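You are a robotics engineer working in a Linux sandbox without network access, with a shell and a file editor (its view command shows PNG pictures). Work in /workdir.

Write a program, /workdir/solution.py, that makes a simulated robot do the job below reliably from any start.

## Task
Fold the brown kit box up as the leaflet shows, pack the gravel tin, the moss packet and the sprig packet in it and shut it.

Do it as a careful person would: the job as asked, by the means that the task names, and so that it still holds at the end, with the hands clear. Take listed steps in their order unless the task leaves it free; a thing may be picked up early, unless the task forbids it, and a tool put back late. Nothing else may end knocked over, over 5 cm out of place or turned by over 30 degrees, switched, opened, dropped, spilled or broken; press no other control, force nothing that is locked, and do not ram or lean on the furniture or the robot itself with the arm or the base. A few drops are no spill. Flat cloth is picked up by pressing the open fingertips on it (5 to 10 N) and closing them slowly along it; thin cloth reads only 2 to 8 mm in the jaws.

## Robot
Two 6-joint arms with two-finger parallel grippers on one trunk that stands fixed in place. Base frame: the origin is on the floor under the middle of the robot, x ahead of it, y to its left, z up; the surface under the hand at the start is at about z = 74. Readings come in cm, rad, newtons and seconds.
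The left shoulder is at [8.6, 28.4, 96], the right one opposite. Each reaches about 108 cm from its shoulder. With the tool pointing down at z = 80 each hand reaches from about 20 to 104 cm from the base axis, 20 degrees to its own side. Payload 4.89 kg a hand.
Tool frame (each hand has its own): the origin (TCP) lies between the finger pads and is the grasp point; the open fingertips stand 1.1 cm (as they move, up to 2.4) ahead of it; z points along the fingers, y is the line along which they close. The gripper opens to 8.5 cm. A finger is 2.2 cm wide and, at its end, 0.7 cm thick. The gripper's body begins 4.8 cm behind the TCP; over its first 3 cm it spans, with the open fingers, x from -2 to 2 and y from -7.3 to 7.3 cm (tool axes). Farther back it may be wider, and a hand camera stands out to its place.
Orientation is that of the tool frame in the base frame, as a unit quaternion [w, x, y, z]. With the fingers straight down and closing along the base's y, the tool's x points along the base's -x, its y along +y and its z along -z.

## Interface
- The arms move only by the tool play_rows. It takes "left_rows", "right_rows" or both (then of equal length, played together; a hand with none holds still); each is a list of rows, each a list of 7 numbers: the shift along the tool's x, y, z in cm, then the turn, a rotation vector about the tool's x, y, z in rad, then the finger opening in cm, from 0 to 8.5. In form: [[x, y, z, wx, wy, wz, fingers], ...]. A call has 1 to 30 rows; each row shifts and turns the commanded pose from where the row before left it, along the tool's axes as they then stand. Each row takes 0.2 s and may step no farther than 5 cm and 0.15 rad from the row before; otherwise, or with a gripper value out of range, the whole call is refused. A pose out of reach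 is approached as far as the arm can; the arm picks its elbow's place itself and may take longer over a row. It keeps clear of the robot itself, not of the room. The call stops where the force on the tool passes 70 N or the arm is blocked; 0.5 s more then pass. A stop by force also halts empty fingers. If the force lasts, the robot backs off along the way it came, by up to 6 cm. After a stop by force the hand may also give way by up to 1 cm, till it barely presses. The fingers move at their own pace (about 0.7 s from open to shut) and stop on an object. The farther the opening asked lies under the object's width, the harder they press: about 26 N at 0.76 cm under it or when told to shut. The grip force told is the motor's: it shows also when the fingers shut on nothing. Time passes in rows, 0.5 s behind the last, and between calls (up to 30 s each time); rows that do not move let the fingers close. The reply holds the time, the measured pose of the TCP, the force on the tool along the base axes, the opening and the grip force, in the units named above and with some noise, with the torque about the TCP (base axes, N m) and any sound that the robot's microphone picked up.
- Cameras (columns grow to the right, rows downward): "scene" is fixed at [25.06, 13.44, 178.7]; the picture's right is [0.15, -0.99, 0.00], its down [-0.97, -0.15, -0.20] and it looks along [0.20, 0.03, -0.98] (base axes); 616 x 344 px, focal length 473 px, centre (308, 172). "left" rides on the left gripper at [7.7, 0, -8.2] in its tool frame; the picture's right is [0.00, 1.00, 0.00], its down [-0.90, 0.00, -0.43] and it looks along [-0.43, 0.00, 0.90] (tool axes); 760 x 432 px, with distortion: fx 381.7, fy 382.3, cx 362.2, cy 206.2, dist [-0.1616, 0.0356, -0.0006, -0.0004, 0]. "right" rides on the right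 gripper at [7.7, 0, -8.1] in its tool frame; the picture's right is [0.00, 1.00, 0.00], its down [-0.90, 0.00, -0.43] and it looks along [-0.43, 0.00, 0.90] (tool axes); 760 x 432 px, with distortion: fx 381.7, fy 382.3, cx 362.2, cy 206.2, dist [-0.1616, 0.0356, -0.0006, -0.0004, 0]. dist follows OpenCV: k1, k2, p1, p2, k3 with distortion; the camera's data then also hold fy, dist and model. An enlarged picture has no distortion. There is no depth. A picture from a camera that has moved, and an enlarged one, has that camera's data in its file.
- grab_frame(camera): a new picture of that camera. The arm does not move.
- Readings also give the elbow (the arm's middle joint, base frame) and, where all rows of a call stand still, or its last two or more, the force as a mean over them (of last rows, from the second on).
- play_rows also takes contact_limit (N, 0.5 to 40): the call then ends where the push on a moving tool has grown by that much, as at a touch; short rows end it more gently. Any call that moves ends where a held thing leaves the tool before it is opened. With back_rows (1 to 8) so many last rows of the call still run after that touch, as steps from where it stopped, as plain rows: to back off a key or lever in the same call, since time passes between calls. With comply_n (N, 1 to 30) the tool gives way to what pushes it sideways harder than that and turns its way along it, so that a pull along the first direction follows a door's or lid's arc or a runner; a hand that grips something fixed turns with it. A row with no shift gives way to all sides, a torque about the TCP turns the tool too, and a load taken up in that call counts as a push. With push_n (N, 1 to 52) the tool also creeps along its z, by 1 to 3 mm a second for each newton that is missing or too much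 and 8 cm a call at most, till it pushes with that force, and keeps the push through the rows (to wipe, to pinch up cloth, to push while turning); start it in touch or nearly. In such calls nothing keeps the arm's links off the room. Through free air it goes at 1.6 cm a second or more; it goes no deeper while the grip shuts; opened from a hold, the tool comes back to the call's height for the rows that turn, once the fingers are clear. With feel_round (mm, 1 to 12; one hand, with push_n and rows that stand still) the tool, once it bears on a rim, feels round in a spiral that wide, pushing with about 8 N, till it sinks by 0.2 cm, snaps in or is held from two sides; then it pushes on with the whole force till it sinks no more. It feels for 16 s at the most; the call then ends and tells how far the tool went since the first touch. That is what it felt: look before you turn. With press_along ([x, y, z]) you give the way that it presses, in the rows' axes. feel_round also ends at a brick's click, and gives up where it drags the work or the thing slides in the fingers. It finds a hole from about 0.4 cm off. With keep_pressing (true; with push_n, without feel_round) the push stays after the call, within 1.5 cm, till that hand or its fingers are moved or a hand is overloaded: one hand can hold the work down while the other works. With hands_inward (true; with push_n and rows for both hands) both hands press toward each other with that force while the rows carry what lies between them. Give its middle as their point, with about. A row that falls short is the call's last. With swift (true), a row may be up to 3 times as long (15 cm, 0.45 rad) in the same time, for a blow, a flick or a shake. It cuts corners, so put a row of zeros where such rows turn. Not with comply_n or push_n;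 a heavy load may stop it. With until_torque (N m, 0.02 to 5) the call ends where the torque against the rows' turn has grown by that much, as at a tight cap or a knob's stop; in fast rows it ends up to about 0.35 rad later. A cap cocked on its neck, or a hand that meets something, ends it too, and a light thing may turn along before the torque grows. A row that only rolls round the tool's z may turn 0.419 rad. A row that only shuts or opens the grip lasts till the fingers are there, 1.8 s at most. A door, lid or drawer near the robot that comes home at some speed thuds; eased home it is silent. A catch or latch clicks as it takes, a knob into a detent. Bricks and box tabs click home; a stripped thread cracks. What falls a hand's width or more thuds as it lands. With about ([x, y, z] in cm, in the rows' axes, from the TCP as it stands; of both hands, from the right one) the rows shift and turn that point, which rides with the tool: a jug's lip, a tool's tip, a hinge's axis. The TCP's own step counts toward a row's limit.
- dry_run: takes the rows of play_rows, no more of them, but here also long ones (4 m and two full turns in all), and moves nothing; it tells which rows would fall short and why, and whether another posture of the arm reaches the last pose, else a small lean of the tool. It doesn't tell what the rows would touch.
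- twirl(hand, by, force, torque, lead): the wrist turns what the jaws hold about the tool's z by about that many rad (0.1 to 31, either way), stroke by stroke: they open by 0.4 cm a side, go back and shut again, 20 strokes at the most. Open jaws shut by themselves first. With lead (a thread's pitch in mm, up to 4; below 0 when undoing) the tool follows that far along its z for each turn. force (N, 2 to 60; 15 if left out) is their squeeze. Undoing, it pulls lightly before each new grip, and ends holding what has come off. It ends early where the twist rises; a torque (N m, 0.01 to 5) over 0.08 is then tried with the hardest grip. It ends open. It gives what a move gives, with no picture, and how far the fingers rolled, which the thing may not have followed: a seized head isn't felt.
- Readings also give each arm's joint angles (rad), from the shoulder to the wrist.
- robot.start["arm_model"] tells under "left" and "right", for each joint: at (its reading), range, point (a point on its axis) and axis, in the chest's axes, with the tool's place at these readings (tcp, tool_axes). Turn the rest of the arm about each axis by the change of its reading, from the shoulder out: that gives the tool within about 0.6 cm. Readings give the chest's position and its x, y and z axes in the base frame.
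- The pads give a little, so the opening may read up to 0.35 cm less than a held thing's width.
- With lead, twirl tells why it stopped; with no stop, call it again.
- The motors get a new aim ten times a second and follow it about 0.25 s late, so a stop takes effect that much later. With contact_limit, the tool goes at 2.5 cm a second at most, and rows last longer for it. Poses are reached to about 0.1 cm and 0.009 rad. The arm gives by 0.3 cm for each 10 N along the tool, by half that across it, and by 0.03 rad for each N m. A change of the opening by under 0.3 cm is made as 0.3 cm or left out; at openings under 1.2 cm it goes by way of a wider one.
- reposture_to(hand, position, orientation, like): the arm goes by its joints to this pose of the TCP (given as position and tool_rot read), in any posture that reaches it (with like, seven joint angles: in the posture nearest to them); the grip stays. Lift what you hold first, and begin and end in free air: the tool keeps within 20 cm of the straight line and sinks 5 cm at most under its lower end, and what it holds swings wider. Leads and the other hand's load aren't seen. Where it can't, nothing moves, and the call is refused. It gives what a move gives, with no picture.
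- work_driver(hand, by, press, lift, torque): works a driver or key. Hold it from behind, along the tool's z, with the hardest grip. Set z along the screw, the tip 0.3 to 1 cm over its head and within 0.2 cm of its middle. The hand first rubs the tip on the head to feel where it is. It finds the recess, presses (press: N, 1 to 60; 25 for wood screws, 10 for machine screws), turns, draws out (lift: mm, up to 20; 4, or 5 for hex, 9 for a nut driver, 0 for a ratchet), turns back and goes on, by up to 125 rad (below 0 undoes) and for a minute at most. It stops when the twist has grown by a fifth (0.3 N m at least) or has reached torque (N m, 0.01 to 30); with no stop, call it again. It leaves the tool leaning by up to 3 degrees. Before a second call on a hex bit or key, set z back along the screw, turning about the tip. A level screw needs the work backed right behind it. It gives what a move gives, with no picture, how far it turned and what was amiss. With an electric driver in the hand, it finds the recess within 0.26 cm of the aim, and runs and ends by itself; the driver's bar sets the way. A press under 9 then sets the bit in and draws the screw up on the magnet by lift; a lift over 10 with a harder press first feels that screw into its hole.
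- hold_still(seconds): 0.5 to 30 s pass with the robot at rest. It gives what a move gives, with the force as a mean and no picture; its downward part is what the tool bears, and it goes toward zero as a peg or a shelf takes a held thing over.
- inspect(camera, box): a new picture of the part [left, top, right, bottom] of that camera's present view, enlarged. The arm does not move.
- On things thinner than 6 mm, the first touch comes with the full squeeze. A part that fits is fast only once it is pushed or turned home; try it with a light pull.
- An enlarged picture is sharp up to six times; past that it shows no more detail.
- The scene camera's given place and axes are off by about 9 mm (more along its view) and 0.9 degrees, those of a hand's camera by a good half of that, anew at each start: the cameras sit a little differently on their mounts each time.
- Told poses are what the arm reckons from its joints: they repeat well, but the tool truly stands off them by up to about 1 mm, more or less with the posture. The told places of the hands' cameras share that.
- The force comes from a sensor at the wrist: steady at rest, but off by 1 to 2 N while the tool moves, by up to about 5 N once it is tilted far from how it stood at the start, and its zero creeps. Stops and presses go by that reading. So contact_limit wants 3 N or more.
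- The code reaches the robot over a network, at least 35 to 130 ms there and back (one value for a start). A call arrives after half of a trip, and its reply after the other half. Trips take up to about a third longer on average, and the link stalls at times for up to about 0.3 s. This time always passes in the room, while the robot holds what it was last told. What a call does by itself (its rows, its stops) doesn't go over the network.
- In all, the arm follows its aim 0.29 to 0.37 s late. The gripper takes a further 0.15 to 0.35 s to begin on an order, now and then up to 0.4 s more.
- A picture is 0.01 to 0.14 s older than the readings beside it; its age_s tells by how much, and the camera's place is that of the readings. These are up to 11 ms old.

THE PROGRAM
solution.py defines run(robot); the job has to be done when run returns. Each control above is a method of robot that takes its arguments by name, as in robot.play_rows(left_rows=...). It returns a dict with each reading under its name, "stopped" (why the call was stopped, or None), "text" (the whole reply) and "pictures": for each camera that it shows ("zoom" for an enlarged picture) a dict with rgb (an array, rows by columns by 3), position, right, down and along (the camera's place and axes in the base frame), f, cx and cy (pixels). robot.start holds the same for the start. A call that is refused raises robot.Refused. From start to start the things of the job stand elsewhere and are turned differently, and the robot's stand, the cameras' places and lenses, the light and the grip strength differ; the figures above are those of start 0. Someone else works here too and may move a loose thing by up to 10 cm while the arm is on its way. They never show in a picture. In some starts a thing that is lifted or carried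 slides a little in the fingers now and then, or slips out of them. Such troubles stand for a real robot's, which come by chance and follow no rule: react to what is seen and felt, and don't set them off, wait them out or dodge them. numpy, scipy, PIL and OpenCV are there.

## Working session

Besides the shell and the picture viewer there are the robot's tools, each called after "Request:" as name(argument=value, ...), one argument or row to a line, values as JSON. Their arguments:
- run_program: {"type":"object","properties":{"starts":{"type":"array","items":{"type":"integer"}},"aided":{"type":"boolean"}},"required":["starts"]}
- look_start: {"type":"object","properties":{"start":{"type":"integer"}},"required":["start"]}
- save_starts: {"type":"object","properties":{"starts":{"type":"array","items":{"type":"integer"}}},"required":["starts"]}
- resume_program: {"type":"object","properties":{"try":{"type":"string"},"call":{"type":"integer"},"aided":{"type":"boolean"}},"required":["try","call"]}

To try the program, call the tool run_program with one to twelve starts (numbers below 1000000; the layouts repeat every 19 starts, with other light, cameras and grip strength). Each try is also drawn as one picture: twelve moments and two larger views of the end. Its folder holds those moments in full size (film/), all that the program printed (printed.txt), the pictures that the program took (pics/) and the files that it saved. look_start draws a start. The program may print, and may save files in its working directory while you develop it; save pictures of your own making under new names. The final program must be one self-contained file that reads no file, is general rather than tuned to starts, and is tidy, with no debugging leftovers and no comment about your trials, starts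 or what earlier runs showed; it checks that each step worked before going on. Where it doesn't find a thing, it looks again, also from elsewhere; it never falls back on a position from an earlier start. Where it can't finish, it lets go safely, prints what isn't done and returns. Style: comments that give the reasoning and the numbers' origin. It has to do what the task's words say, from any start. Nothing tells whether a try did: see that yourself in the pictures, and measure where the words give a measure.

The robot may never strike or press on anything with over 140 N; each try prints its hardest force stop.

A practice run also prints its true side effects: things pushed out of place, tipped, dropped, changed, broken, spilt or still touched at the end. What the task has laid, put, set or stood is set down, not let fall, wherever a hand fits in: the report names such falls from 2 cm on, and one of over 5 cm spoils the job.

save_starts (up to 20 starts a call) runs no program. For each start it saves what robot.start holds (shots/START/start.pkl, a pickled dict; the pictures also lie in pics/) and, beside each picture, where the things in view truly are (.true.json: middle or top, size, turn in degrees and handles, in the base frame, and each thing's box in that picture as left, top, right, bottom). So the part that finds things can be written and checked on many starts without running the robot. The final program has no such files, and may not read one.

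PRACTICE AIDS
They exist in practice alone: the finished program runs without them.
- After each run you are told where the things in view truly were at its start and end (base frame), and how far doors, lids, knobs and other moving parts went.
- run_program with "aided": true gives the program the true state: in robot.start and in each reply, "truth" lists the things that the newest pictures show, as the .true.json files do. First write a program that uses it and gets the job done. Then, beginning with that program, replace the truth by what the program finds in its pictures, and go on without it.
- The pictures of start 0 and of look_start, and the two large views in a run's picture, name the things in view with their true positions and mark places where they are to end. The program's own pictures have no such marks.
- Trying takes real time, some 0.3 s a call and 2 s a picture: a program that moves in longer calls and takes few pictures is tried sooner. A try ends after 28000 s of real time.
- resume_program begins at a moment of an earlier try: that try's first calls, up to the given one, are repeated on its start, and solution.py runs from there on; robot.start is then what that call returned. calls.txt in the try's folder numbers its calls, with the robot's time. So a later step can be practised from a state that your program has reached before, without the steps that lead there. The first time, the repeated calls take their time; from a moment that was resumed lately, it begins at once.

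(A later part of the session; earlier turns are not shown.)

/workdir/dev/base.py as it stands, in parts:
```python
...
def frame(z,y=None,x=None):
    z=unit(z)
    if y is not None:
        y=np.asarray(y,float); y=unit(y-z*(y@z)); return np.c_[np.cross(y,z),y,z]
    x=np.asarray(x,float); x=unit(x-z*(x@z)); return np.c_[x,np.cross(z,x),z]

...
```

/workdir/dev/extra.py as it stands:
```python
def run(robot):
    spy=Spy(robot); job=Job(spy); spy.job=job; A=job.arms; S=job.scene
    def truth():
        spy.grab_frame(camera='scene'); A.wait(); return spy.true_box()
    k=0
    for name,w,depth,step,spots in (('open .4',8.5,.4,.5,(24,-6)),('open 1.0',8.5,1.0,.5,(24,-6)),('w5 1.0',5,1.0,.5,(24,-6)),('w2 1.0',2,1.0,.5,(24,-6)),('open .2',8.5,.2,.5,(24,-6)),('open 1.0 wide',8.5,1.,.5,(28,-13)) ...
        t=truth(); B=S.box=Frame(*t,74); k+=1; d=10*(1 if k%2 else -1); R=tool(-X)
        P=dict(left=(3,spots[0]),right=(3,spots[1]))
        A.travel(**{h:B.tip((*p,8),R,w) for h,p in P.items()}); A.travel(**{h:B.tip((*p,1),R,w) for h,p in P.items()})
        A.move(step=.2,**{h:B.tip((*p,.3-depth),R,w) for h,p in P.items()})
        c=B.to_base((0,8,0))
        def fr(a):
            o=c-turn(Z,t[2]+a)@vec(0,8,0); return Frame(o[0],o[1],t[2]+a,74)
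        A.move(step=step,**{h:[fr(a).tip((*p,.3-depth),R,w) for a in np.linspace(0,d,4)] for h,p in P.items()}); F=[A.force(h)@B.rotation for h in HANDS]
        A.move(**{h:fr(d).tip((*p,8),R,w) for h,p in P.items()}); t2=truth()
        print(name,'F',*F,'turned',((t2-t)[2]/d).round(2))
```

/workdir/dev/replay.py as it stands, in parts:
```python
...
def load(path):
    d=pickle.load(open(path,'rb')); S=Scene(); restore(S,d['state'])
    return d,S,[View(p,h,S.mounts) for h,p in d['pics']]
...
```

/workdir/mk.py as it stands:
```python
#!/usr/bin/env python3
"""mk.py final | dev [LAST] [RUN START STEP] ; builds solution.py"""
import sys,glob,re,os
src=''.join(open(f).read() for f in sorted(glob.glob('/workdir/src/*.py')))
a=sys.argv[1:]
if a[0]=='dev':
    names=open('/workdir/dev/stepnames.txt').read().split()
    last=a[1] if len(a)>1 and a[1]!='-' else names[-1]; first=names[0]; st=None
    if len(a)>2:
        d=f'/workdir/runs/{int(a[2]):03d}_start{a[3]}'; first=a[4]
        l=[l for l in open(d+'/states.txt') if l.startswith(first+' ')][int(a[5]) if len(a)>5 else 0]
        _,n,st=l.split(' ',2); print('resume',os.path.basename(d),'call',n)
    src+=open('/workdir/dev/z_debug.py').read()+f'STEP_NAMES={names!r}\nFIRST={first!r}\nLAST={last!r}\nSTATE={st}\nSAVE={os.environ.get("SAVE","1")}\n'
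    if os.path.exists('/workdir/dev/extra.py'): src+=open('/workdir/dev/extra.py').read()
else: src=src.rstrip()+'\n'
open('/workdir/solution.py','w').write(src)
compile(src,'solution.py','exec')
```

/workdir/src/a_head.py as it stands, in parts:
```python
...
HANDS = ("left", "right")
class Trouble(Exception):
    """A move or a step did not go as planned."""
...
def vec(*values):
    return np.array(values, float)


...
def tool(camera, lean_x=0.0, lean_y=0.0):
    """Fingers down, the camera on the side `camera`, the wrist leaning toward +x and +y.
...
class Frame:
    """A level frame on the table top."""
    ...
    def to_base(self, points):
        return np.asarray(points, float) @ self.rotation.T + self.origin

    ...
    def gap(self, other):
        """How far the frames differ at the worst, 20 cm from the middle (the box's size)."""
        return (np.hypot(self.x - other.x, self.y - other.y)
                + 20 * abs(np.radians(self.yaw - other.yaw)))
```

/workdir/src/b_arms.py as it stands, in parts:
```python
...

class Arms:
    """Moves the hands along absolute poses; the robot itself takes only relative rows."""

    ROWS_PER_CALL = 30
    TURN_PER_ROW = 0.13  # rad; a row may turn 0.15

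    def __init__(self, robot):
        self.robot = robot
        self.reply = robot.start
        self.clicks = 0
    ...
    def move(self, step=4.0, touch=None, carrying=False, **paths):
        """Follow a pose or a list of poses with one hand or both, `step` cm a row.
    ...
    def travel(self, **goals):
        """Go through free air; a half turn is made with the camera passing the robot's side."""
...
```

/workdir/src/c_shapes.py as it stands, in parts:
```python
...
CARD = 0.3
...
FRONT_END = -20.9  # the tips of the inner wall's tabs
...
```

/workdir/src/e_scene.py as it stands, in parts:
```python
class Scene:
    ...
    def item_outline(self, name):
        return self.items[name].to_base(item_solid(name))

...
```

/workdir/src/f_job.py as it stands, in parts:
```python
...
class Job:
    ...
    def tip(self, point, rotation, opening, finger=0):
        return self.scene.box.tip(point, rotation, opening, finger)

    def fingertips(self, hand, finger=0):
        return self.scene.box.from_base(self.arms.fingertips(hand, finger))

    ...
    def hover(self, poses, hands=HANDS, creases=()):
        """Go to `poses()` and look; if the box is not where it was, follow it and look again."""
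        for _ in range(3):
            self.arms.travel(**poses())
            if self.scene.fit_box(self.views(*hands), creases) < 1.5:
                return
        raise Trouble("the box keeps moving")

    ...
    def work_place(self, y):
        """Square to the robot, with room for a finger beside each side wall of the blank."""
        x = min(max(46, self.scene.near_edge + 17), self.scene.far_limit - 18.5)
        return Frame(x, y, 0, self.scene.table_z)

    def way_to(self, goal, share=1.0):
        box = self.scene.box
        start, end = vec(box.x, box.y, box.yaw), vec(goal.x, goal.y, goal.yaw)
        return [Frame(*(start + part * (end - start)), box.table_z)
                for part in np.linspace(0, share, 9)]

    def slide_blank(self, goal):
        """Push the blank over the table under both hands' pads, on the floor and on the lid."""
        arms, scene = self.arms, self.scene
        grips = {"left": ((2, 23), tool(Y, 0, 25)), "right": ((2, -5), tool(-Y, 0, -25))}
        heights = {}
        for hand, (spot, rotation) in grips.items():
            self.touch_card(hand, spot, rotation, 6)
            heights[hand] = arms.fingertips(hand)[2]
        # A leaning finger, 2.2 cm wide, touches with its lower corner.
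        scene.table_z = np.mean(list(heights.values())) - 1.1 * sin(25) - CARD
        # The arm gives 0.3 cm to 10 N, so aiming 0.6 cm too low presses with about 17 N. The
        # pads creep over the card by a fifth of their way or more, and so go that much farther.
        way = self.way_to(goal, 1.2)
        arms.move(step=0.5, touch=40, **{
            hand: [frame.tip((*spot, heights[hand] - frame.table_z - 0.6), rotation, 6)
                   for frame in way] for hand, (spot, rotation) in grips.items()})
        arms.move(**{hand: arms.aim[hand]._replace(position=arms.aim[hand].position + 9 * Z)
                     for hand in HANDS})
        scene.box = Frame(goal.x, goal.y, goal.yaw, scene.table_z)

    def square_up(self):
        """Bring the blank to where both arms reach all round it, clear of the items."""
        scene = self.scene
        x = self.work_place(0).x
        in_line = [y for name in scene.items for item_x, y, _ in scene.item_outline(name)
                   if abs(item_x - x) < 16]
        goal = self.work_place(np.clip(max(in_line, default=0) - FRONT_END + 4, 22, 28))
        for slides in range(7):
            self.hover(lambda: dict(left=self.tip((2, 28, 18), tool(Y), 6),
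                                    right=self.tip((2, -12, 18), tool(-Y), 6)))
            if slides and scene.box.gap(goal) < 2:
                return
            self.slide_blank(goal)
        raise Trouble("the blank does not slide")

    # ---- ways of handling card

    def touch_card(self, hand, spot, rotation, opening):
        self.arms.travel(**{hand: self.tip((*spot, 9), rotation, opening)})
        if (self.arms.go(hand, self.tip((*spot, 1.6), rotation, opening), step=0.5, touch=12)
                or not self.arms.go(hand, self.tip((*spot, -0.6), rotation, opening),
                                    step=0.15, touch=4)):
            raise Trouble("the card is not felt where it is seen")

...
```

```bash
cd /workdir; sed -n 171,230p dev/steps.py; echo ------; tail -30 runs/049_start0/solution.py; echo -----; tail -32 runs/043_start0/solution.py
```

```text
def rotx(a): return Rot.from_euler('x',rad(a)).as_matrix()
def ytl(lean,cam=-1):
    t=rad(lean); return frame([0,np.sin(t),-np.cos(t)],x=[cam,0,0])
def pinch(b,B,h,p,R):
    p=np.array(p,float)
    b.go(**{h:[W(B,p-9*R[:,2],R,3)]}); b.sync(h)
    b.go(**{h:[W(B,p,R,3)]+[W(B,p,R,0)]*4}); log(b,B,h,'pinch'); print(b.last[h+'_grip_width'])
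def unpinch(b,h,d=9):
    p,R=b.cmd[h]
    b.go(**{h:[(p,R,3)]*4}); b.sync(h); p,R=b.cmd[h]
    b.go(**{h:(p-d*R[:,2],R,3)})
def fresh(b):
    b.pic('scene'); b.wait(); return true_box(b.last)
def ry(lean): # closing line along x, leaning toward -y for lean>0, camera on the low side
    t=rad(lean); return frame([0,np.sin(t),-np.cos(t)],x=[0,-np.sign(lean),0])
def fold(b,B,h,hinge,out,L,R0,end,gap=8.5,pre=11,top=70):
    o=np.array([*out,0.]); H=np.array([*hinge,0.]); Z=np.array([0,0,1.])
    side=int(np.sign(R0[:,1]@o))
    def w(r,z,lean=5): return W(B,H+r*o+z*Z,Rot.from_rotvec(np.cross(Z,o)*rad(lean)).as_matrix()@R0,gap,side)
    b.go(**{h:[w(L+0.7,9),w(L+0.7,0.6)]})
    b.go(**{h:w(L+0.7,-0.3)},step=0.1,contact_limit=3)
    z=max(tip(b,B,h,side)[2],-0.08)
    F0=np.array(b.last[h+'_wrist_force'])
    push=lambda:(B.R.T@(np.array(b.last[h+'_wrist_force'])-F0))@o
    r=L-0.5
    b.go(**{h:[w(L+0.6,z-0.15),w(r,z-0.15)]},step=0.2)
    for i in range(3):
        if abs(push()-pre)<1.5: break
        r-=np.clip((pre-push())/24,-0.4,0.4); b.go(**{h:w(r,z-0.15)},step=0.15)
    log(b,B,h,f'pre{r:.2f}',side)
    b.go(**{h:[w(r*np.cos(a),z+r*np.sin(a)) for a in rad(np.linspace(0,top,25)[1:])]},step=0.5); log(b,B,h,'lifted',side)
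    a=rad(top)
    b.go(**{h:[w(L*np.cos(a)+0.8,L*np.sin(a)+0.3),w(L+0.5,L*np.sin(a)),w(L+0.5,0.8)]},step=1.5); log(b,B,h,'out',side)
    path=[w(L*np.cos(a)+0.15*np.sin(a),max(0.8,L*np.sin(a)-1.1)) for a in rad(np.arange(30,91,7.5))]
    r=L-1.1
    path+=[w(r*np.cos(a)+0.15*np.sin(a),0.15+r*np.sin(a)-0.15*np.cos(a),np.interp(a,(1.6,2.8),(5,10))) for a in rad(np.linspace(90,end,9)[1:])]
    b.go(**{h:path},step=1); b.wait(6); log(b,B,h,'over',side)
    b.go(**{h:path[::-1][1:9]+[w(1.5,L-1),w(1.5,9)]},step=1.5); log(b,B,h,'free',side)
def pl(B,H,r,a,lean):
    R=ry(-lean); t=rad(a); d=np.array([0,np.cos(t),np.sin(t)]); n=np.array([0,np.sin(t),-np.cos(t)])
    C=np.array([[u,0,0] for u in(-1.1,1.1)])@R.T
    s=-(C@n); k=np.exp(4*(s-s.max())); c=k@C/k.sum()
    return W(B,np.array(H)+(r-c@d)*d+(0.15+s.max())*n,R,0)
def straddle(B,eps,out,hy=10.65,w=7.0,rel=22):
    e=rad(eps); along=np.array([0,-np.cos(e),np.sin(e)]); m=np.array([0,np.sin(e),np.cos(e)])
    P2=np.array([0,hy,5.45])+(18.3+out-w*np.cos(rad(rel)))*along+0.15*m
    return W(B,P2,ytool(rel-eps),w,1)
------
    p=np.array([0,-9.32,2.4]); pinch(b,B,'right',p,V)
    piv=np.array([0,-9.8,0]); tl=lambda a:W(B,piv+rotx(a)@(p-piv),rotx(a)@V,0)
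    L=ry(-45)
    def edge(a):
        E=np.array([0,9.65,0.15])+23.75*np.array([0,np.cos(rad(a)),np.sin(rad(a))])
        return W(B,E+1.1*L[:,0]+2.5*L[:,2],L,0)
    b.go(left=[W(B,(0,40,10),L,0),W(B,(0,37,2),L,0)])
    b.go(right=[tl(a) for a in range(2,13,2)],step=0.5)
    b.go(left=edge(9),step=1)
    b.go(left=[edge(10),edge(14),edge(18)],right=[tl(8),tl(4),tl(0)],step=1)
    b.go(left=[edge(a) for a in range(22,47,4)],step=2)
    b.go(left=[pl(B,(0,9.65,0.15),21,a,45) for a in range(50,96,5)],step=2); log(b,B,'left','95')
    unpinch(b,'right',5)
    b.go(right=[W(B,(0,-11,8),ry(40),0),W(B,(0,-8.5,7),ry(40),0)]); b.go(right=W(B,(0,-8.5,5),ry(40),0),step=0.15,contact_limit=3); b.press('right',10); log(b,B,'right','held')
    H=(0,9.65,5.45); lean=lambda a:np.interp(a,(100,180),(45,10))
    b.go(left=[pl(B,H,15.2,x,lean(x)) for x in range(105,141,5)],step=1.5); log(b,B,'left','140')
    up(b,'right',0.6); b.sync('right'); b.go(right=W(B,(0,-22,12),ry(40),0))
    b.go(left=[pl(B,H,15.2,x,lean(x)) for x in (145,150,155,160,163)],step=1.5); b.wait(4); log(b,B,'left','163')
    b.go(left=[pl(B,H,15.2,x,lean(x)) for x in range(160,109,-10)],step=2); log(b,B,'left','free')
    b.go(left=[W(B,(0,16,16),ry(-30),8.5),W(B,(0,14,1.0),ry(-30),8.5),W(B,(0,11.35,1.0),ry(-30),8.5)]); log(b,B,'left','stop')
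    b.go(right=[W(B,(0,-16,22),V,7),straddle(B,55,2.5)]); B=fresh(b)
    b.go(right=[straddle(B,e,2.5) for e in (50,45,40,35,30,24)],step=1.5); log(b,B,'right','e24',1)
    for o in (1.5,0.5,-0.5): b.go(right=straddle(B,24,o),step=0.5); log(b,B,'right',f'o{o}',-1)
    for e in (20,16,13,10): b.go(right=straddle(B,e,-0.5),step=0.5); log(b,B,'right',f'e{e}',-1)
    b.go(right=straddle(B,10,2.5),step=0.5); log(b,B,'right',f'out',-1)
    b.go(right=straddle(B,16,2.5),step=0.5); b.wait(3); log(b,B,'right',f'test',-1)
    for e in (6,3,0,-1): b.go(right=straddle(B,e,2.5),step=0.5); log(b,B,'right',f'e{e}',1)
    up(b,'right',10); log(b,B,'right','up'); b.go(left=[W(B,(0,15,3),ry(-30),8.5),W(B,(0,30,20),ry(-30),8.5)]); b.go(right=W(B,(0,-25,20),V,8.5))
    for i in range(3): b.wait(30); log(b,B,'right','wait')
    b.pic('scene','s0')
-----
    p,R=b.cmd[h]
    b.go(**{h:[(p,R,3)]*4}); b.sync(h); p,R=b.cmd[h]
    b.go(**{h:(p-d*R[:,2],R,3)})
def fresh(b):
    b.pic('scene'); b.wait(); return true_box(b.last)
def ry(lean): # closing line along x, leaning toward -y for lean>0, camera on the low side
    t=rad(lean); return frame([0,np.sin(t),-np.cos(t)],x=[0,-np.sign(lean),0])
def run(robot):
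    HIDE.update('LFE RFE WT LS RS FW IW LBE RBE'.split())
    b=Bot(robot); B=fresh(b); V=frame([0,0,-1],x=[-1,0,0]); O=Box((0,0),0)
    b.go(left=W(O,(50,55,25),V,8.5))
    T={'moss packet':dict(centre=[36.6,-18.9],yaw=28),'sprig packet':dict(centre=[67,-2.5],yaw=-123),'gravel tin':dict(centre=[48.6,-15],yaw=0)}
    for name,wd,spot in (('moss packet',4.5,(-3.2,-2.8)),('gravel tin',5.3,(4.4,-2.8)),('sprig packet',4,(0,4))):
        t=T[name]; c=t['centre']; a=(t['yaw']+90)%180-90
        I=Box(c,rad(a))
        b.go(right=[W(I,(0,0,10),V,wd+2.5),W(I,(0,0,0.9),V,wd+2.5)]); b.sync('right')
        b.wait(2); F0=np.array(b.last['right_wrist_force'])
        p,R=b.cmd['right']; b.go(right=[(p,R,wd-0.8)]*5)
        b.go(right=(p+[0,0,7],R),step=2); b.wait(2); print(name,b.last['right_grip_width'],b.last['right_finger_force'],np.array(b.last['right_wrist_force'])-F0)
        Rp=B.R@V; q=B.P(*spot,p[2]-74+0.3)
        b.go(right=[(q+[0,0,6.7],Rp)]); b.go(right=[(q+[0,0,0.05],Rp)],step=1.5); log(b,B,'right','put')
        b.go(right=[(q+[0,0,0.05],Rp,wd+1.0)]*4); log(b,B,'right','open'); b.go(right=(q+[0,0,9],Rp))
    B=fresh(b)
    p=np.array([0,-9.32,2.6]); pinch(b,B,'right',p,V)
    G=Box((42,-8),0)
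    b.go(right=W(G,p,V,0),step=2); log(b,G,'right','drag')
    unpinch(b,'right'); B=fresh(b); log(b,B,'right','rel')
    R=ry(20)
    b.go(right=W(B,(0,19,13),R,5)); b.pic('scene','s0')
    for z in (6,4,2,0.8): b.go(right=W(B,(0,21-z/4,z),R,5),step=1); log(b,B,'right',f'z{z}')
    b.go(right=W(B,(0,21,-0.2),R,5),step=0.15,contact_limit=6); b.press('right',40); log(b,B,'right','held')
    b.pic('scene','s1'); B=fresh(b)
```

View /workdir/start0/pics/000_scene.png

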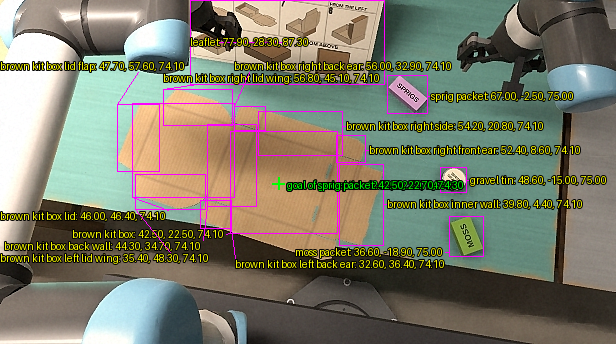

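```bash
cd /workdir; rm dev/extra.py; python3 - <<'E'
import re
p='src/b_arms.py'; s=open(p).read()
s=s.replace('''class Arms:
''','''def too_close(hand, pose):
    """The level shift that the wrist lacks to be clear of its own arm's base; mostly none.

    The wrist, 24.2 cm behind the TCP, has to stay 28.5 cm from the first joint's axis.
    """
    wrist = pose.position - 24.2 * pose.rotation[:, 2]
    outward = (wrist - vec(6, 42 if hand == "left" else -42, 0)) * (1, 1, 0)
    radius = np.linalg.norm(outward)
    return max(0, 30 - radius) * outward / radius


class Arms:
''',1)
open(p,'w').write(s)
p='src/f_job.py'; s=open(p).read()
a=s.index('    def way_to('); b=s.index('    # ---- ways of handling card')
s=s[:a]+'''    def slide_blank(self, goal):
        """Push the blank over the table under both hands' open pads, set far apart."""
        arms, scene, box = self.arms, self.scene, self.scene.box
        start, end = vec(box.x, box.y, box.yaw), vec(goal.x, goal.y, goal.yaw)
        # The pads creep over the card by a fifth of their way, and so go that much farther.
        way = [Frame(*(start + part * (end - start)), 0) for part in np.linspace(0, 1.2, 9)]
        paths = {}
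        for hand, side, places in (("left", 1, range(28, 7, -4)), ("right", -1, [-13])):
            for y in places:
                spot = vec(3, y, 0)
                # The fingers fold along their closing line, so they are dragged across it.
                heading = (way[-1].to_base(spot) - way[0].to_base(spot)) @ way[4].rotation
                heading *= np.sign(heading @ vec(-1, 0.3 * side, 0)) / np.linalg.norm(heading)
                path = [frame.tip(spot, tool(heading), 8.5) for frame in way]
                if not any(too_close(hand, pose).any() for pose in path):
                    break
            self.touch_card(hand, spot[:2], tool(heading), 8.5)
            # The arm gives 0.3 cm to 10 N, so aiming 0.7 cm too low presses with about 20 N.
            paths[hand] = [pose._replace(position=pose.position
                                         + (arms.fingertips(hand)[2] - 0.7) * Z) for pose in path]
        scene.table_z = np.mean([arms.fingertips(hand)[2] for hand in HANDS]) - CARD
        arms.move(step=0.5, touch=40, **paths)
        arms.move(**{hand: arms.aim[hand]._replace(position=arms.aim[hand].position + 9 * Z)
                     for hand in HANDS})
        scene.box = Frame(*end, scene.table_z)

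    def square_up(self):
        """Bring the blank to where both arms reach all round it, clear of the items."""
        scene = self.scene
        x = self.work_place(0).x
        in_line = [y for name in scene.items for item_x, y, _ in scene.item_outline(name)
                   if abs(item_x - x) < 16]
        goal = self.work_place(np.clip(max(in_line, default=0) - FRONT_END + 4, 22, 28))
        for slides in range(8):
            self.hover(lambda: dict(left=self.tip((2, 28, 18), tool(Y), 8.5),
                                    right=self.tip((2, -12, 18), tool(-Y), 8.5)))
            if slides and scene.box.gap(goal) < 2:
                return
            # Turned first and carried sideways after, the lid keeps off what stands behind it.
            askew = abs(scene.box.yaw) > 12
            self.slide_blank(self.work_place(min(goal.y, scene.box.y + 4)) if askew else goal)
        raise Trouble("the blank does not slide")

'''+s[b:]
s=s.replace('''            self.arms.travel(**poses())
''','''            self.arms.travel(**{hand: pose._replace(position=pose.position + too_close(hand, pose))
                                for hand, pose in poses().items()})
''')
open(p,'w').write(s)
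E
SAVE=0 ./mk.py dev square_up; python3 - <<'E'
import glob,json
for s in range(19):
    f=glob.glob(f'/workdir/shots/{s}/pics/*scene*.true.json')
    if not f: continue
    t=json.load(open(f[0])); t=t['things'] if isinstance(t,dict) else t
    T={x['name']:x for x in t}
    print(s,*[f"{k[:6]}{[round(v) for v in T[k]['centre'][:2]]}{round(T[k].get('yaw',0))}" for k in ('brown kit box','leaflet','moss packet','sprig packet','gravel tin') if k in T])
E
```

```text
0 brown [42, 22]-8 leafle[78, 28]-91 moss p[37, -19]28 sprig [67, -2]-123 gravel[49, -15]-128
1 brown [40, 21]13 leafle[74, 34]-98 moss p[38, -8]-53 sprig [56, -14]-90 gravel[28, -5]-50
2 brown [39, -2]-2 leafle[72, 21]-86 moss p[32, -33]-73 sprig [59, -15]-122 gravel[53, -35]10
3 brown [43, 22]0 leafle[75, 37]-91 moss p[42, -7]-5 sprig [64, -8]9 gravel[32, -11]-170
4 brown [50, 21]-5 leafle[84, 19]-98 moss p[59, -16]57 sprig [56, -6]153 gravel[36, -8]49
5 brown [48, 18]-1 leafle[78, 16]-103 moss p[35, -12]57 sprig [62, -19]15 gravel[48, -11]-151
6 brown [50, 6]-19 leafle[86, 10]-96 moss p[66, -30]-104 sprig [69, -19]87 gravel[44, -22]-124
7 brown [50, 9]-2 leafle[81, 29]-91 moss p[66, -8]64 sprig [53, -27]-179 gravel[38, -21]166
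8 brown [38, 20]-37 leafle[78, 28]-90 moss p[42, -22]-93 sprig [45, -11]-62 gravel[54, -2]-172
9 brown [40, 25]18 leafle[68, 38]-90 moss p[27, -11]50 sprig [38, -11]-77 gravel[57, -17]-77
10 brown [39, 12]-19 leafle[78, 21]-95 moss p[36, -18]-75 sprig [58, -24]88 gravel[49, -16]-35
11 brown [47, 20]-11 leafle[78, 37]-85 moss p[38, -6]84 sprig [52, -16]34 gravel[67, -3]84
12 brown [47, 8]-19 leafle[83, 17]-91 moss p[62, -22]146 sprig [34, -23]23 gravel[65, -7]100
13 brown [48, 20]-13 moss p[51, -11]-8 sprig [49, -25]23 gravel[77, 0]99
14 brown [50, 10]34 leafle[87, 13]-87 moss p[55, -27]72 sprig [37, -32]164 gravel[43, -23]85
15 brown [50, 12]23 leafle[86, 14]-88 moss p[62, -25]-62 sprig [72, -24]159 gravel[44, -19]84
16 brown [51, 8]14 leafle[81, 3]-100 moss p[56, -33]128 sprig [51, -21]-57 gravel[41, -22]-45
17 brown [40, 20]7 leafle[71, 27]-79 moss p[28, -2]-167 sprig [53, -11]172 gravel[44, -18]-66
18 brown [42, 15]1 leafle[69, 35]-96 moss p[29, -18]40 sprig [40, -13]44 gravel[63, -4]-141
```

Request:
run_program(
  starts=[2,8,9,14,15,6],
  aided=true,
)

```text
start 2: the program ran to its end; ended at 81 s after 43 calls; force stops 0; side effects: none; picture: runs/058_start2/film.png
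truly, at the start (base frame, cm): brown kit box middle [38.6, -2.1, 74.1], turned -2.0 degrees; gravel tin middle [53.0, -34.9, 75.0], turned 10.0 degrees; brown kit box inside top [38.6, -1.9, 74.3], turned -2.0 degrees; moss packet middle [32.3, -33.3, 75.0], turned -73.0 degrees; sprig packet middle [59.2, -15.0, 75.0], turned -122.0 degrees; brown kit box right side middle [50.4, -2.6, 74.1], turned to 0.0 degrees (shut 90.0, open 0.0); brown kit box right back ear middle [50.9, 9.7, 74.1], turned to 0.0 degrees (shut 90.0, open 0.0); brown kit box right front ear middle [50.0, -14.8, 74.1], turned to -0.0 degrees (shut 90.0, open 0.0); leaflet middle [72.2, 20.8, 87.3], turned -86.0 degrees; brown kit box back wall middle [39.1, 10.2, 74.1], turned to -0.0 degrees (shut 90.0, open 0.0); brown kit box front wall middle [38.2, -14.4, 74.1], turned to -0.0 degrees (shut 90.0, open 0.0); brown kit box wall top middle [38.1, -17.4, 74.1], turned to -0.0 degrees (shut 90.0, open 0.0); brown kit box right lid wing middle [50.3, 21.9, 74.1], turned to 0.0 degrees (shut 90.0, open 0.0); brown kit box inner wall middle [38.0, -20.4, 74.1], turned to -0.0 degrees (shut 90.0, open 0.0); brown kit box lid middle [39.5, 22.0, 74.1], turned to 0.0 degrees (shut 90.0, open 0.0); brown kit box left side middle [26.8, -1.7, 74.1], turned to 0.0 degrees (shut 90.0, open 0.0)
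truly, at the end (base frame, cm): brown kit box middle [44.1, 22.0, 74.2], turned -1.0 degrees; gravel tin middle [53.0, -34.9, 75.0], turned 10.0 degrees; brown kit box inside top [44.1, 22.2, 74.3], turned -1.0 degrees; brown kit box front wall middle [44.0, 9.7, 74.2], turned to -0.0 degrees (shut 90.0, open 0.0); brown kit box wall top middle [43.9, 6.7, 74.2], turned to 0.1 degrees (shut 90.0, open 0.0); brown kit box lid middle [44.4, 46.1, 74.1], turned to 0.0 degrees (shut 90.0, open 0.0); brown kit box inner wall middle [43.9, 3.7, 74.2], turned to -0.0 degrees (shut 90.0, open 0.0); brown kit box lid flap middle [44.5, 57.5, 74.2], turned to 0.2 degrees (shut 90.0, open 0.0); brown kit box right front ear middle [55.8, 9.6, 74.2], turned to 0.1 degrees (shut 90.0, open 0.0); brown kit box right lid wing middle [55.2, 46.4, 74.2], turned to 0.2 degrees (shut 90.0, open 0.0); brown kit box left lid wing middle [33.6, 46.6, 74.2], turned to 0.3 degrees (shut 90.0, open 0.0); brown kit box left front ear middle [32.2, 9.9, 74.2], turned to 0.1 degrees (shut 90.0, open 0.0); brown kit box right side middle [55.9, 21.9, 74.2], turned to 0.0 degrees (shut 90.0, open 0.0); brown kit box back wall middle [44.3, 34.3, 74.2], turned to -0.1 degrees (shut 90.0, open 0.0); brown kit box left side middle [32.3, 22.1, 74.2], turned to 0.0 degrees (shut 90.0, open 0.0); brown kit box right back ear middle [56.1, 34.1, 74.2], turned to -0.0 degrees (shut 90.0, open 0.0)
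truly, parts that move: brown kit box right side turns from 90 (shut) to 0 (open) degrees: 0 at the start, 0 to 0 on the way, 0 at the end; brown kit box right back ear turns from 90 (shut) to 0 (open) degrees: 0 at the start, 0 to 0 on the way, -0 at the end; brown kit box right front ear turns from 90 (shut) to 0 (open) degrees: -0 at the start, -0 to 0.1 on the way, 0.1 at the end; brown kit box back wall turns from 90 (shut) to 0 (open) degrees: -0 at the start, -0.1 to -0 on the way, -0.1 at the end; brown kit box front wall turns from 90 (shut) to 0 (open) degrees: -0 at the start, -0 to -0 on the way, -0 at the end; brown kit box wall top turns from 90 (shut) to 0 (open) degrees: -0 at the start, -0 to 0.7 on the way, 0.1 at the end; brown kit box right lid wing turns from 90 (shut) to 0 (open) degrees: 0 at the start, 0 to 0.2 on the way, 0.2 at the end; brown kit box inner wall turns from 90 (shut) to 0 (open) degrees: -0 at the start, -0 to -0 on the way, -0 at the end
end 43 calls 81 s sim, 62 s real

start 8: the program ran to its end; ended at 72 s after 43 calls; force stops 0; side effects: none; picture: runs/058_start8/film.png
truly, at the start (base frame, cm): brown kit box middle [38.5, 19.6, 74.1], turned -37.0 degrees; gravel tin middle [53.9, -1.5, 75.0], turned -172.0 degrees; brown kit box inside top [38.6, 19.7, 74.3], turned -37.0 degrees; moss packet middle [41.6, -21.7, 75.0], turned -93.0 degrees; sprig packet middle [44.9, -11.1, 75.0], turned -62.0 degrees; leaflet middle [77.5, 27.7, 87.3], turned -90.0 degrees; brown kit box right lid wing middle [62.0, 32.4, 74.1], turned to 0.0 degrees (shut 90.0, open 0.0); brown kit box lid flap middle [60.1, 47.7, 74.1], turned to 0.0 degrees (shut 90.0, open 0.0); brown kit box lid middle [53.2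, 38.7, 74.1], turned to 0.0 degrees (shut 90.0, open 0.0); brown kit box right back ear middle [55.3, 22.1, 74.1], turned to 0.0 degrees (shut 90.0, open 0.0); brown kit box back wall middle [46.0, 29.4, 74.1], turned to -0.0 degrees (shut 90.0, open 0.0); brown kit box left lid wing middle [44.8, 45.6, 74.1], turned to 0.0 degrees (shut 90.0, open 0.0); brown kit box left back ear middle [36.6, 36.5, 74.1], turned to 0.0 degrees (shut 90.0, open 0.0); brown kit box right side middle [47.9, 12.4, 74.1], turned to 0.0 degrees (shut 90.0, open 0.0); brown kit box right front ear middle [40.4, 2.7, 74.1], turned to -0.0 degrees (shut 90.0, open 0.0); brown kit box left side middle [29.1, 26.7, 74.1], turned to 0.0 degrees (shut 90.0, open 0.0)
truly, at the end (base frame, cm): brown kit box middle [45.4, 26.3, 74.2], turned 1.0 degrees; gravel tin middle [53.9, -1.5, 75.0], turned -172.0 degrees; brown kit box inside top [45.4, 26.4, 74.3], turned 1.0 degrees; moss packet middle [41.6, -21.7, 75.0], turned -93.0 degrees; sprig packet middle [44.9, -11.1, 75.0], turned -62.0 degrees; brown kit box front wall middle [45.6, 13.9, 74.1], turned to 0.0 degrees (shut 90.0, open 0.0); brown kit box wall top middle [45.6, 10.9, 74.2], turned to 0.1 degrees (shut 90.0, open 0.0); brown kit box lid middle [45.0, 50.4, 74.1], turned to 0.1 degrees (shut 90.0, open 0.0); brown kit box inner wall middle [45.7, 8.0, 74.2], turned to 0.1 degrees (shut 90.0, open 0.0); brown kit box right lid wing middle [55.8, 50.9, 74.2], turned to 0.2 degrees (shut 90.0, open 0.0); brown kit box lid flap middle [44.9, 61.7, 74.2], turned to 0.2 degrees (shut 90.0, open 0.0); brown kit box right front ear middle [57.4, 14.2, 74.2], turned to 0.1 degrees (shut 90.0, open 0.0); brown kit box left lid wing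 middle [34.2, 50.6, 74.2], turned to 0.2 degrees (shut 90.0, open 0.0); brown kit box left front ear middle [33.8, 13.8, 74.2], turned to 0.0 degrees (shut 90.0, open 0.0); brown kit box back wall middle [45.2, 38.6, 74.2], turned to -0.1 degrees (shut 90.0, open 0.0); brown kit box right side middle [57.2, 26.4, 74.2], turned to 0.0 degrees (shut 90.0, open 0.0)
truly, parts that move: brown kit box right lid wing turns from 90 (shut) to 0 (open) degrees: 0 at the start, 0 to 0.2 on the way, 0.2 at the end; brown kit box lid flap turns from 90 (shut) to 0 (open) degrees: 0 at the start, 0 to 0.2 on the way, 0.2 at the end; brown kit box lid turns from 90 (shut) to 0 (open) degrees: 0 at the start, 0 to 0.1 on the way, 0.1 at the end; brown kit box right back ear turns from 90 (shut) to 0 (open) degrees: 0 at the start, 0 to 0 on the way, 0 at the end; brown kit box back wall turns from 90 (shut) to 0 (open) degrees: -0 at the start, -0.1 to -0 on the way, -0.1 at the end; brown kit box left lid wing turns from 90 (shut) to 0 (open) degrees: 0 at the start, 0 to 0.2 on the way, 0.2 at the end; brown kit box left back ear turns from 90 (shut) to 0 (open) degrees: 0 at the start, 0 to 0 on the way, 0 at the end; brown kit box right side turns from 90 (shut) to 0 (open) degrees: 0 at the start, 0 to 0 on the way, 0 at the end
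end 43 calls 72 s sim, 55 s real

start 9: the program ran to its end; ended at 44 s after 25 calls; force stops 0; side effects: none; picture: runs/058_start9/film.png
truly, at the start (base frame, cm): brown kit box middle [39.8, 24.7, 74.1], turned 18.0 degrees; gravel tin middle [56.7, -17.1, 75.0], turned -77.0 degrees; brown kit box inside top [39.7, 24.9, 74.3], turned 18.0 degrees; moss packet middle [26.7, -11.0, 75.0], turned 50.0 degrees; sprig packet middle [38.3, -11.3, 75.0], turned -77.0 degrees; leaflet middle [68.3, 37.8, 87.3], turned -90.0 degrees; brown kit box right side middle [51.0, 28.4, 74.1], turned to 0.0 degrees (shut 90.0, open 0.0); brown kit box right back ear middle [47.2, 40.0, 74.1], turned to 0.0 degrees (shut 90.0, open 0.0); brown kit box right front ear middle [54.8, 16.7, 74.1], turned to -0.0 degrees (shut 90.0, open 0.0); brown kit box back wall middle [36.0, 36.5, 74.1], turned to -0.0 degrees (shut 90.0, open 0.0); brown kit box inner wall middle [45.4, 7.4, 74.1], turned to -0.0 degrees (shut 90.0, open 0.0); brown kit box front wall middle [43.6, 13.0, 74.1], turned to -0.0 degrees (shut 90.0, open 0.0); brown kit box right lid wing middle [42.5, 51.4, 74.1], turned to 0.0 degrees (shut 90.0, open 0.0); brown kit box wall top middle [44.5, 10.2, 74.1], turned to -0.0 degrees (shut 90.0, open 0.0); brown kit box lid middle [32.3, 47.7, 74.1], turned to 0.0 degrees (shut 90.0, open 0.0); brown kit box left side middle [28.5, 21.1, 74.1], turned to 0.0 degrees (shut 90.0, open 0.0)
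truly, at the end (base frame, cm): brown kit box middle [41.3, 22.8, 74.2], turned 1.0 degrees; brown kit box inside top [41.3, 23.0, 74.3], turned 1.0 degrees; moss packet middle [26.7, -11.0, 75.0], turned 50.0 degrees; brown kit box front wall middle [41.6, 10.5, 74.2], turned to 0.0 degrees (shut 90.0, open 0.0); brown kit box wall top middle [41.7, 7.5, 74.2], turned to -0.0 degrees (shut 90.0, open 0.0); brown kit box lid middle [40.8, 46.9, 74.1], turned to 0.0 degrees (shut 90.0, open 0.0); brown kit box inner wall middle [41.7, 4.5, 74.1], turned to 0.0 degrees (shut 90.0, open 0.0); brown kit box lid flap middle [40.6, 58.2, 74.2], turned to 0.1 degrees (shut 90.0, open 0.0); brown kit box right lid wing middle [51.6, 47.5, 74.2], turned to 0.2 degrees (shut 90.0, open 0.0); brown kit box right front ear middle [53.4, 10.8, 74.2], turned to 0.0 degrees (shut 90.0, open 0.0); brown kit box left lid wing middle [30.0, 47.0, 74.2], turned to 0.3 degrees (shut 90.0, open 0.0); brown kit box left front ear middle [29.8, 10.3, 74.2], turned to 0.0 degrees (shut 90.0, open 0.0); brown kit box back wall middle [41.1, 35.1, 74.2], turned to -0.0 degrees (shut 90.0, open 0.0); brown kit box right side middle [53.2, 23.0, 74.2], turned to 0.0 degrees (shut 90.0, open 0.0); brown kit box right back ear middle [52.9, 35.3, 74.2], turned to 0.0 degrees (shut 90.0, open 0.0); brown kit box left side middle [29.5, 22.5, 74.2], turned to 0.0 degrees (shut 90.0, open 0.0)
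truly, parts that move: brown kit box right side turns from 90 (shut) to 0 (open) degrees: 0 at the start, 0 to 0 on the way, 0 at the end; brown kit box right back ear turns from 90 (shut) to 0 (open) degrees: 0 at the start, 0 to 0 on the way, 0 at the end; brown kit box right front ear turns from 90 (shut) to 0 (open) degrees: -0 at the start, -0 to -0 on the way, 0 at the end; brown kit box back wall turns from 90 (shut) to 0 (open) degrees: -0 at the start, -0 to -0 on the way, -0 at the end; brown kit box inner wall turns from 90 (shut) to 0 (open) degrees: -0 at the start, -0 to 0.1 on the way, 0 at the end; brown kit box front wall turns from 90 (shut) to 0 (open) degrees: -0 at the start, -0 to -0 on the way, 0 at the end; brown kit box right lid wing turns from 90 (shut) to 0 (open) degrees: 0 at the start, 0 to 0.2 on the way, 0.2 at the end; brown kit box wall top turns from 90 (shut) to 0 (open) degrees: -0 at the start, -0 to -0 on the way, -0 at the end
end 25 calls 44 s sim, 34 s real

start 14: the program ran to its end; ended at 109 s after 55 calls; force stops 0; side effects: none; picture: runs/058_start14/film.png
truly, at the start (base frame, cm): brown kit box middle [50.1, 9.6, 74.1], turned 34.0 degrees; gravel tin middle [42.7, -23.3, 75.0], turned 85.0 degrees; brown kit box inside top [50.0, 9.7, 74.3], turned 34.0 degrees; moss packet middle [55.3, -26.7, 75.0], turned 72.0 degrees; sprig packet middle [36.8, -31.5, 75.0], turned 164.0 degrees; brown kit box front wall middle [56.9, -0.6, 74.1], turned to -0.0 degrees (shut 90.0, open 0.0); brown kit box right side middle [59.9, 16.2, 74.1], turned to -0.0 degrees (shut 90.0, open 0.0); brown kit box right front ear middle [66.7, 6.0, 74.1], turned to -0.0 degrees (shut 90.0, open 0.0);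 brown kit box wall top middle [58.6, -3.1, 74.1], turned to -0.0 degrees (shut 90.0, open 0.0); brown kit box inner wall middle [60.2, -5.6, 74.1], turned to -0.0 degrees (shut 90.0, open 0.0); brown kit box left side middle [40.3, 3.0, 74.1], turned to 0.0 degrees (shut 90.0, open 0.0); brown kit box back wall middle [43.2, 19.8, 74.1], turned to -0.0 degrees (shut 90.0, open 0.0); brown kit box left front ear middle [47.1, -7.2, 74.1], turned to -0.0 degrees (shut 90.0, open 0.0); brown kit box right back ear middle [53.1, 26.3, 74.1], turned to 0.0 degrees (shut 90.0, open 0.0); brown kit box left back ear middle [33.5, 13.2, 74.1], turned to 0.0 degrees (shut 90.0, open 0.0); leaflet middle [87.4, 13.1, 87.3], turned -87.0 degrees
truly, at the end (base frame, cm): brown kit box middle [46.3, 23.5, 74.2], turned 0.0 degrees; gravel tin middle [42.7, -23.3, 75.0], turned 85.0 degrees; brown kit box inside top [46.3, 23.6, 74.3], turned 0.0 degrees; sprig packet middle [36.8, -31.5, 75.0], turned 164.0 degrees; brown kit box front wall middle [46.3, 11.1, 74.1], turned to 0.0 degrees (shut 90.0, open 0.0); brown kit box wall top middle [46.3, 8.2, 74.2], turned to 0.4 degrees (shut 90.0, open 0.0); brown kit box lid middle [46.2, 47.6, 74.1], turned to 0.1 degrees (shut 90.0, open 0.0); brown kit box inner wall middle [46.3, 5.2, 74.2], turned to 0.1 degrees (shut 90.0, open 0.0); brown kit box right lid wing middle [57.0, 48.0, 74.2], turned to 0.2 degrees (shut 90.0, open 0.0); brown kit box lid flap middle [46.1, 58.9, 74.2], turned to 0.2 degrees (shut 90.0, open 0.0); brown kit box right front ear middle [58.1, 11.3, 74.2], turned to 0.1 degrees (shut 90.0, open 0.0); brown kit box left lid wing middle [35.4, 47.9, 74.2], turned to 0.3 degrees (shut 90.0, open 0.0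); brown kit box left front ear middle [34.5, 11.2, 74.2], turned to 0.0 degrees (shut 90.0, open 0.0); brown kit box back wall middle [46.2, 35.8, 74.2], turned to -0.1 degrees (shut 90.0, open 0.0); brown kit box right side middle [58.1, 23.5, 74.2], turned to 0.0 degrees (shut 90.0, open 0.0); brown kit box right back ear middle [58.0, 35.8, 74.2], turned to 0.0 degrees (shut 90.0, open 0.0)
truly, parts that move: brown kit box front wall turns from 90 (shut) to 0 (open) degrees: -0 at the start, -0 to -0 on the way, 0 at the end; brown kit box right side turns from 90 (shut) to 0 (open) degrees: -0 at the start, -0 to -0 on the way, 0 at the end; brown kit box right front ear turns from 90 (shut) to 0 (open) degrees: -0 at the start, -0 to 0.1 on the way, 0.1 at the end; brown kit box wall top turns from 90 (shut) to 0 (open) degrees: -0 at the start, -0.1 to 0.4 on the way, 0.4 at the end; brown kit box inner wall turns from 90 (shut) to 0 (open) degrees: -0 at the start, -0 to 0.1 on the way, 0.1 at the end; brown kit box left side turns from 90 (shut) to 0 (open) degrees: 0 at the start, 0 to 0 on the way, 0 at the end; brown kit box back wall turns from 90 (shut) to 0 (open) degrees: -0 at the start, -0.1 to -0 on the way, -0.1 at the end; brown kit box left front ear turns from 90 (shut) to 0 (open) degrees: -0 at the start, -0 to -0 on the way, 0 at the end
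end 55 calls 108 s sim, 80 s real

start 15: the program ran to its end; ended at 82 s after 43 calls; force stops 0; side effects: none; picture: runs/058_start15/film.png
truly, at the start (base frame, cm): brown kit box middle [49.5, 11.6, 74.1], turned 23.0 degrees; gravel tin middle [44.3, -18.8, 75.0], turned 84.0 degrees; brown kit box inside top [49.4, 11.8, 74.3], turned 23.0 degrees; moss packet middle [61.5, -25.1, 75.0], turned -62.0 degrees; sprig packet middle [71.5, -23.5, 75.0], turned 159.0 degrees; brown kit box right side middle [60.3, 16.3, 74.1], turned to 0.0 degrees (shut 90.0, open 0.0); leaflet middle [86.2, 13.7, 87.3], turned -88.0 degrees; brown kit box right front ear middle [65.2, 5.1, 74.1], turned to -0.0 degrees (shut 90.0, open 0.0); brown kit box right back ear middle [55.4, 27.6, 74.1], turned to 0.0 degrees (shut 90.0, open 0.0); brown kit box front wall middle [54.4, 0.3, 74.1], turned to -0.0 degrees (shut 90.0, open 0.0); brown kit box back wall middle [44.6, 23.0, 74.1], turned to -0.0 degrees (shut 90.0, open 0.0); brown kit box wall top middle [55.5, -2.4, 74.1], turned to -0.0 degrees (shut 90.0, open 0.0); brown kit box inner wall middle [56.7, -5.1, 74.1], turned to -0.0 degrees (shut 90.0, open 0.0); brown kit box left front ear middle [43.5, -4.3, 74.1], turned to -0.0 degrees (shut 90.0, open 0.0); brown kit box right lid wing middle [49.6, 38.4, 74.1], turned to 0.0 degrees (shut 90.0, open 0.0); brown kit box left side middle [38.6, 7.0, 74.1], turned to 0.0 degrees (shut 90.0, open 0.0)
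truly, at the end (base frame, cm): brown kit box middle [53.3, 22.2, 74.2], turned 1.0 degrees; gravel tin middle [44.3, -18.8, 75.0], turned 84.0 degrees; brown kit box inside top [53.3, 22.4, 74.3], turned 1.0 degrees; moss packet middle [61.5, -25.1, 75.0], turned -62.0 degrees; sprig packet middle [71.5, -23.5, 75.0], turned 159.0 degrees; brown kit box front wall middle [53.5, 9.9, 74.1], turned to 0.0 degrees (shut 90.0, open 0.0); brown kit box wall top middle [53.6, 6.9, 74.2], turned to 0.7 degrees (shut 90.0, open 0.0); brown kit box lid middle [52.9, 46.3, 74.1], turned to 0.1 degrees (shut 90.0, open 0.0); brown kit box inner wall middle [53.6, 4.0, 74.2], turned to -0.0 degrees (shut 90.0, open 0.0); brown kit box lid flap middle [52.7, 57.7, 74.2], turned to 0.2 degrees (shut 90.0, open 0.0); brown kit box right lid wing middle [63.6, 46.9, 74.2], turned to 0.1 degrees (shut 90.0, open 0.0); brown kit box right front ear middle [65.3, 10.2, 74.2], turned to 0.1 degrees (shut 90.0, open 0.0); brown kit box left front ear middle [41.7, 9.8, 74.2], turned to 0.1 degrees (shut 90.0, open 0.0); brown kit box left lid wing middle [42.1, 46.5, 74.2], turned to 0.2 degrees (shut 90.0, open 0.0); brown kit box back wall middle [53.1, 34.5, 74.2], turned to -0.1 degrees (shut 90.0, open 0.0); brown kit box right side middle [65.1, 22.4, 74.2], turned to 0.0 degrees (shut 90.0, open 0.0)
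truly, parts that move: brown kit box right side turns from 90 (shut) to 0 (open) degrees: 0 at the start, 0 to 0 on the way, 0 at the end; brown kit box right front ear turns from 90 (shut) to 0 (open) degrees: -0 at the start, -0 to 0.1 on the way, 0.1 at the end; brown kit box right back ear turns from 90 (shut) to 0 (open) degrees: 0 at the start, 0 to 0 on the way, 0 at the end; brown kit box front wall turns from 90 (shut) to 0 (open) degrees: -0 at the start, -0 to -0 on the way, 0 at the end; brown kit box back wall turns from 90 (shut) to 0 (open) degrees: -0 at the start, -0.1 to -0 on the way, -0.1 at the end; brown kit box wall top turns from 90 (shut) to 0 (open) degrees: -0 at the start, -0 to 0.7 on the way, 0.7 at the end; brown kit box inner wall turns from 90 (shut) to 0 (open) degrees: -0 at the start, -0 to -0 on the way, -0 at the end; brown kit box left front ear turns from 90 (shut) to 0 (open) degrees: -0 at the start, -0 to 0.1 on the way, 0.1 at the end
end 43 calls 82 s sim, 59 s real

start 6: the program ran to its end; ended at 72 s after 39 calls; force stops 0; side effects: none; picture: runs/058_start6/film.png
truly, at the start (base frame, cm): brown kit box middle [50.1, 5.8, 74.1], turned -19.0 degrees; gravel tin middle [44.3, -22.5, 75.0], turned -124.0 degrees; brown kit box inside top [50.1, 6.0, 74.3], turned -19.0 degrees; moss packet middle [66.3, -29.7, 75.0], turned -104.0 degrees; sprig packet middle [68.8, -19.4, 75.0], turned 87.0 degrees; brown kit box right back ear middle [65.3, 13.5, 74.1], turned to 0.0 degrees (shut 90.0, open 0.0); brown kit box back wall middle [54.2, 17.4, 74.1], turned to -0.0 degrees (shut 90.0, open 0.0); brown kit box right side middle [61.2, 1.9, 74.1], turned to 0.0 degrees (shut 90.0, open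 0.0); brown kit box right lid wing middle [68.4, 25.3, 74.1], turned to 0.0 degrees (shut 90.0, open 0.0); brown kit box lid middle [58.1, 28.6, 74.1], turned to 0.0 degrees (shut 90.0, open 0.0); leaflet middle [85.8, 9.8, 87.3], turned -96.0 degrees; brown kit box left back ear middle [43.0, 21.3, 74.1], turned to 0.0 degrees (shut 90.0, open 0.0); brown kit box left side middle [38.9, 9.7, 74.1], turned to 0.0 degrees (shut 90.0, open 0.0); brown kit box right front ear middle [57.1, -9.7, 74.1], turned to -0.0 degrees (shut 90.0, open 0.0); brown kit box left lid wing middle [48.0, 32.5, 74.1], turned to 0.0 degrees (shut 90.0, open 0.0); brown kit box front wall middle [46.0, -5.8, 74.1], turned to -0.0 degrees (shut 90.0, open 0.0)
truly, at the end (base frame, cm): brown kit box middle [51.7, 22.7, 74.2], turned 0.0 degrees; gravel tin middle [44.3, -22.5, 75.0], turned -124.0 degrees; brown kit box inside top [51.7, 22.8, 74.3], turned 0.0 degrees; moss packet middle [66.3, -29.7, 75.0], turned -104.0 degrees; brown kit box front wall middle [51.6, 10.3, 74.1], turned to 0.0 degrees (shut 90.0, open 0.0); brown kit box wall top middle [51.6, 7.3, 74.2], turned to 0.4 degrees (shut 90.0, open 0.0); brown kit box lid middle [51.8, 46.8, 74.1], turned to 0.1 degrees (shut 90.0, open 0.0); brown kit box inner wall middle [51.6, 4.4, 74.2], turned to 0.1 degrees (shut 90.0, open 0.0); brown kit box lid flap middle [51.8, 58.1, 74.2], turned to 0.1 degrees (shut 90.0, open 0.0); brown kit box right lid wing middle [62.5, 47.1, 74.2], turned to 0.2 degrees (shut 90.0, open 0.0); brown kit box right front ear middle [63.4, 10.4, 74.2], turned to 0.1 degrees (shut 90.0, open 0.0); brown kit box left lid wing middle [41.0, 47.2, 74.2], turned to 0.3 degrees (shut 90.0, open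 0.0); brown kit box left front ear middle [39.8, 10.4, 74.2], turned to 0.1 degrees (shut 90.0, open 0.0); brown kit box back wall middle [51.7, 35.0, 74.2], turned to -0.1 degrees (shut 90.0, open 0.0); brown kit box right side middle [63.5, 22.6, 74.2], turned to 0.1 degrees (shut 90.0, open 0.0); brown kit box right back ear middle [63.5, 34.9, 74.2], turned to 0.0 degrees (shut 90.0, open 0.0)
truly, parts that move: brown kit box right back ear turns from 90 (shut) to 0 (open) degrees: 0 at the start, 0 to 0 on the way, 0 at the end; brown kit box back wall turns from 90 (shut) to 0 (open) degrees: -0 at the start, -0.1 to -0 on the way, -0.1 at the end; brown kit box right side turns from 90 (shut) to 0 (open) degrees: 0 at the start, 0 to 0.1 on the way, 0.1 at the end; brown kit box right lid wing turns from 90 (shut) to 0 (open) degrees: 0 at the start, 0 to 0.2 on the way, 0.2 at the end; brown kit box lid turns from 90 (shut) to 0 (open) degrees: 0 at the start, 0 to 0.1 on the way, 0.1 at the end; brown kit box left back ear turns from 90 (shut) to 0 (open) degrees: 0 at the start, 0 to 0 on the way, 0 at the end; brown kit box left side turns from 90 (shut) to 0 (open) degrees: 0 at the start, 0 to 0 on the way, 0 at the end; brown kit box right front ear turns from 90 (shut) to 0 (open) degrees: -0 at the start, -0 to 0.1 on the way, 0.1 at the end
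end 39 calls 72 s sim, 55 s real
```

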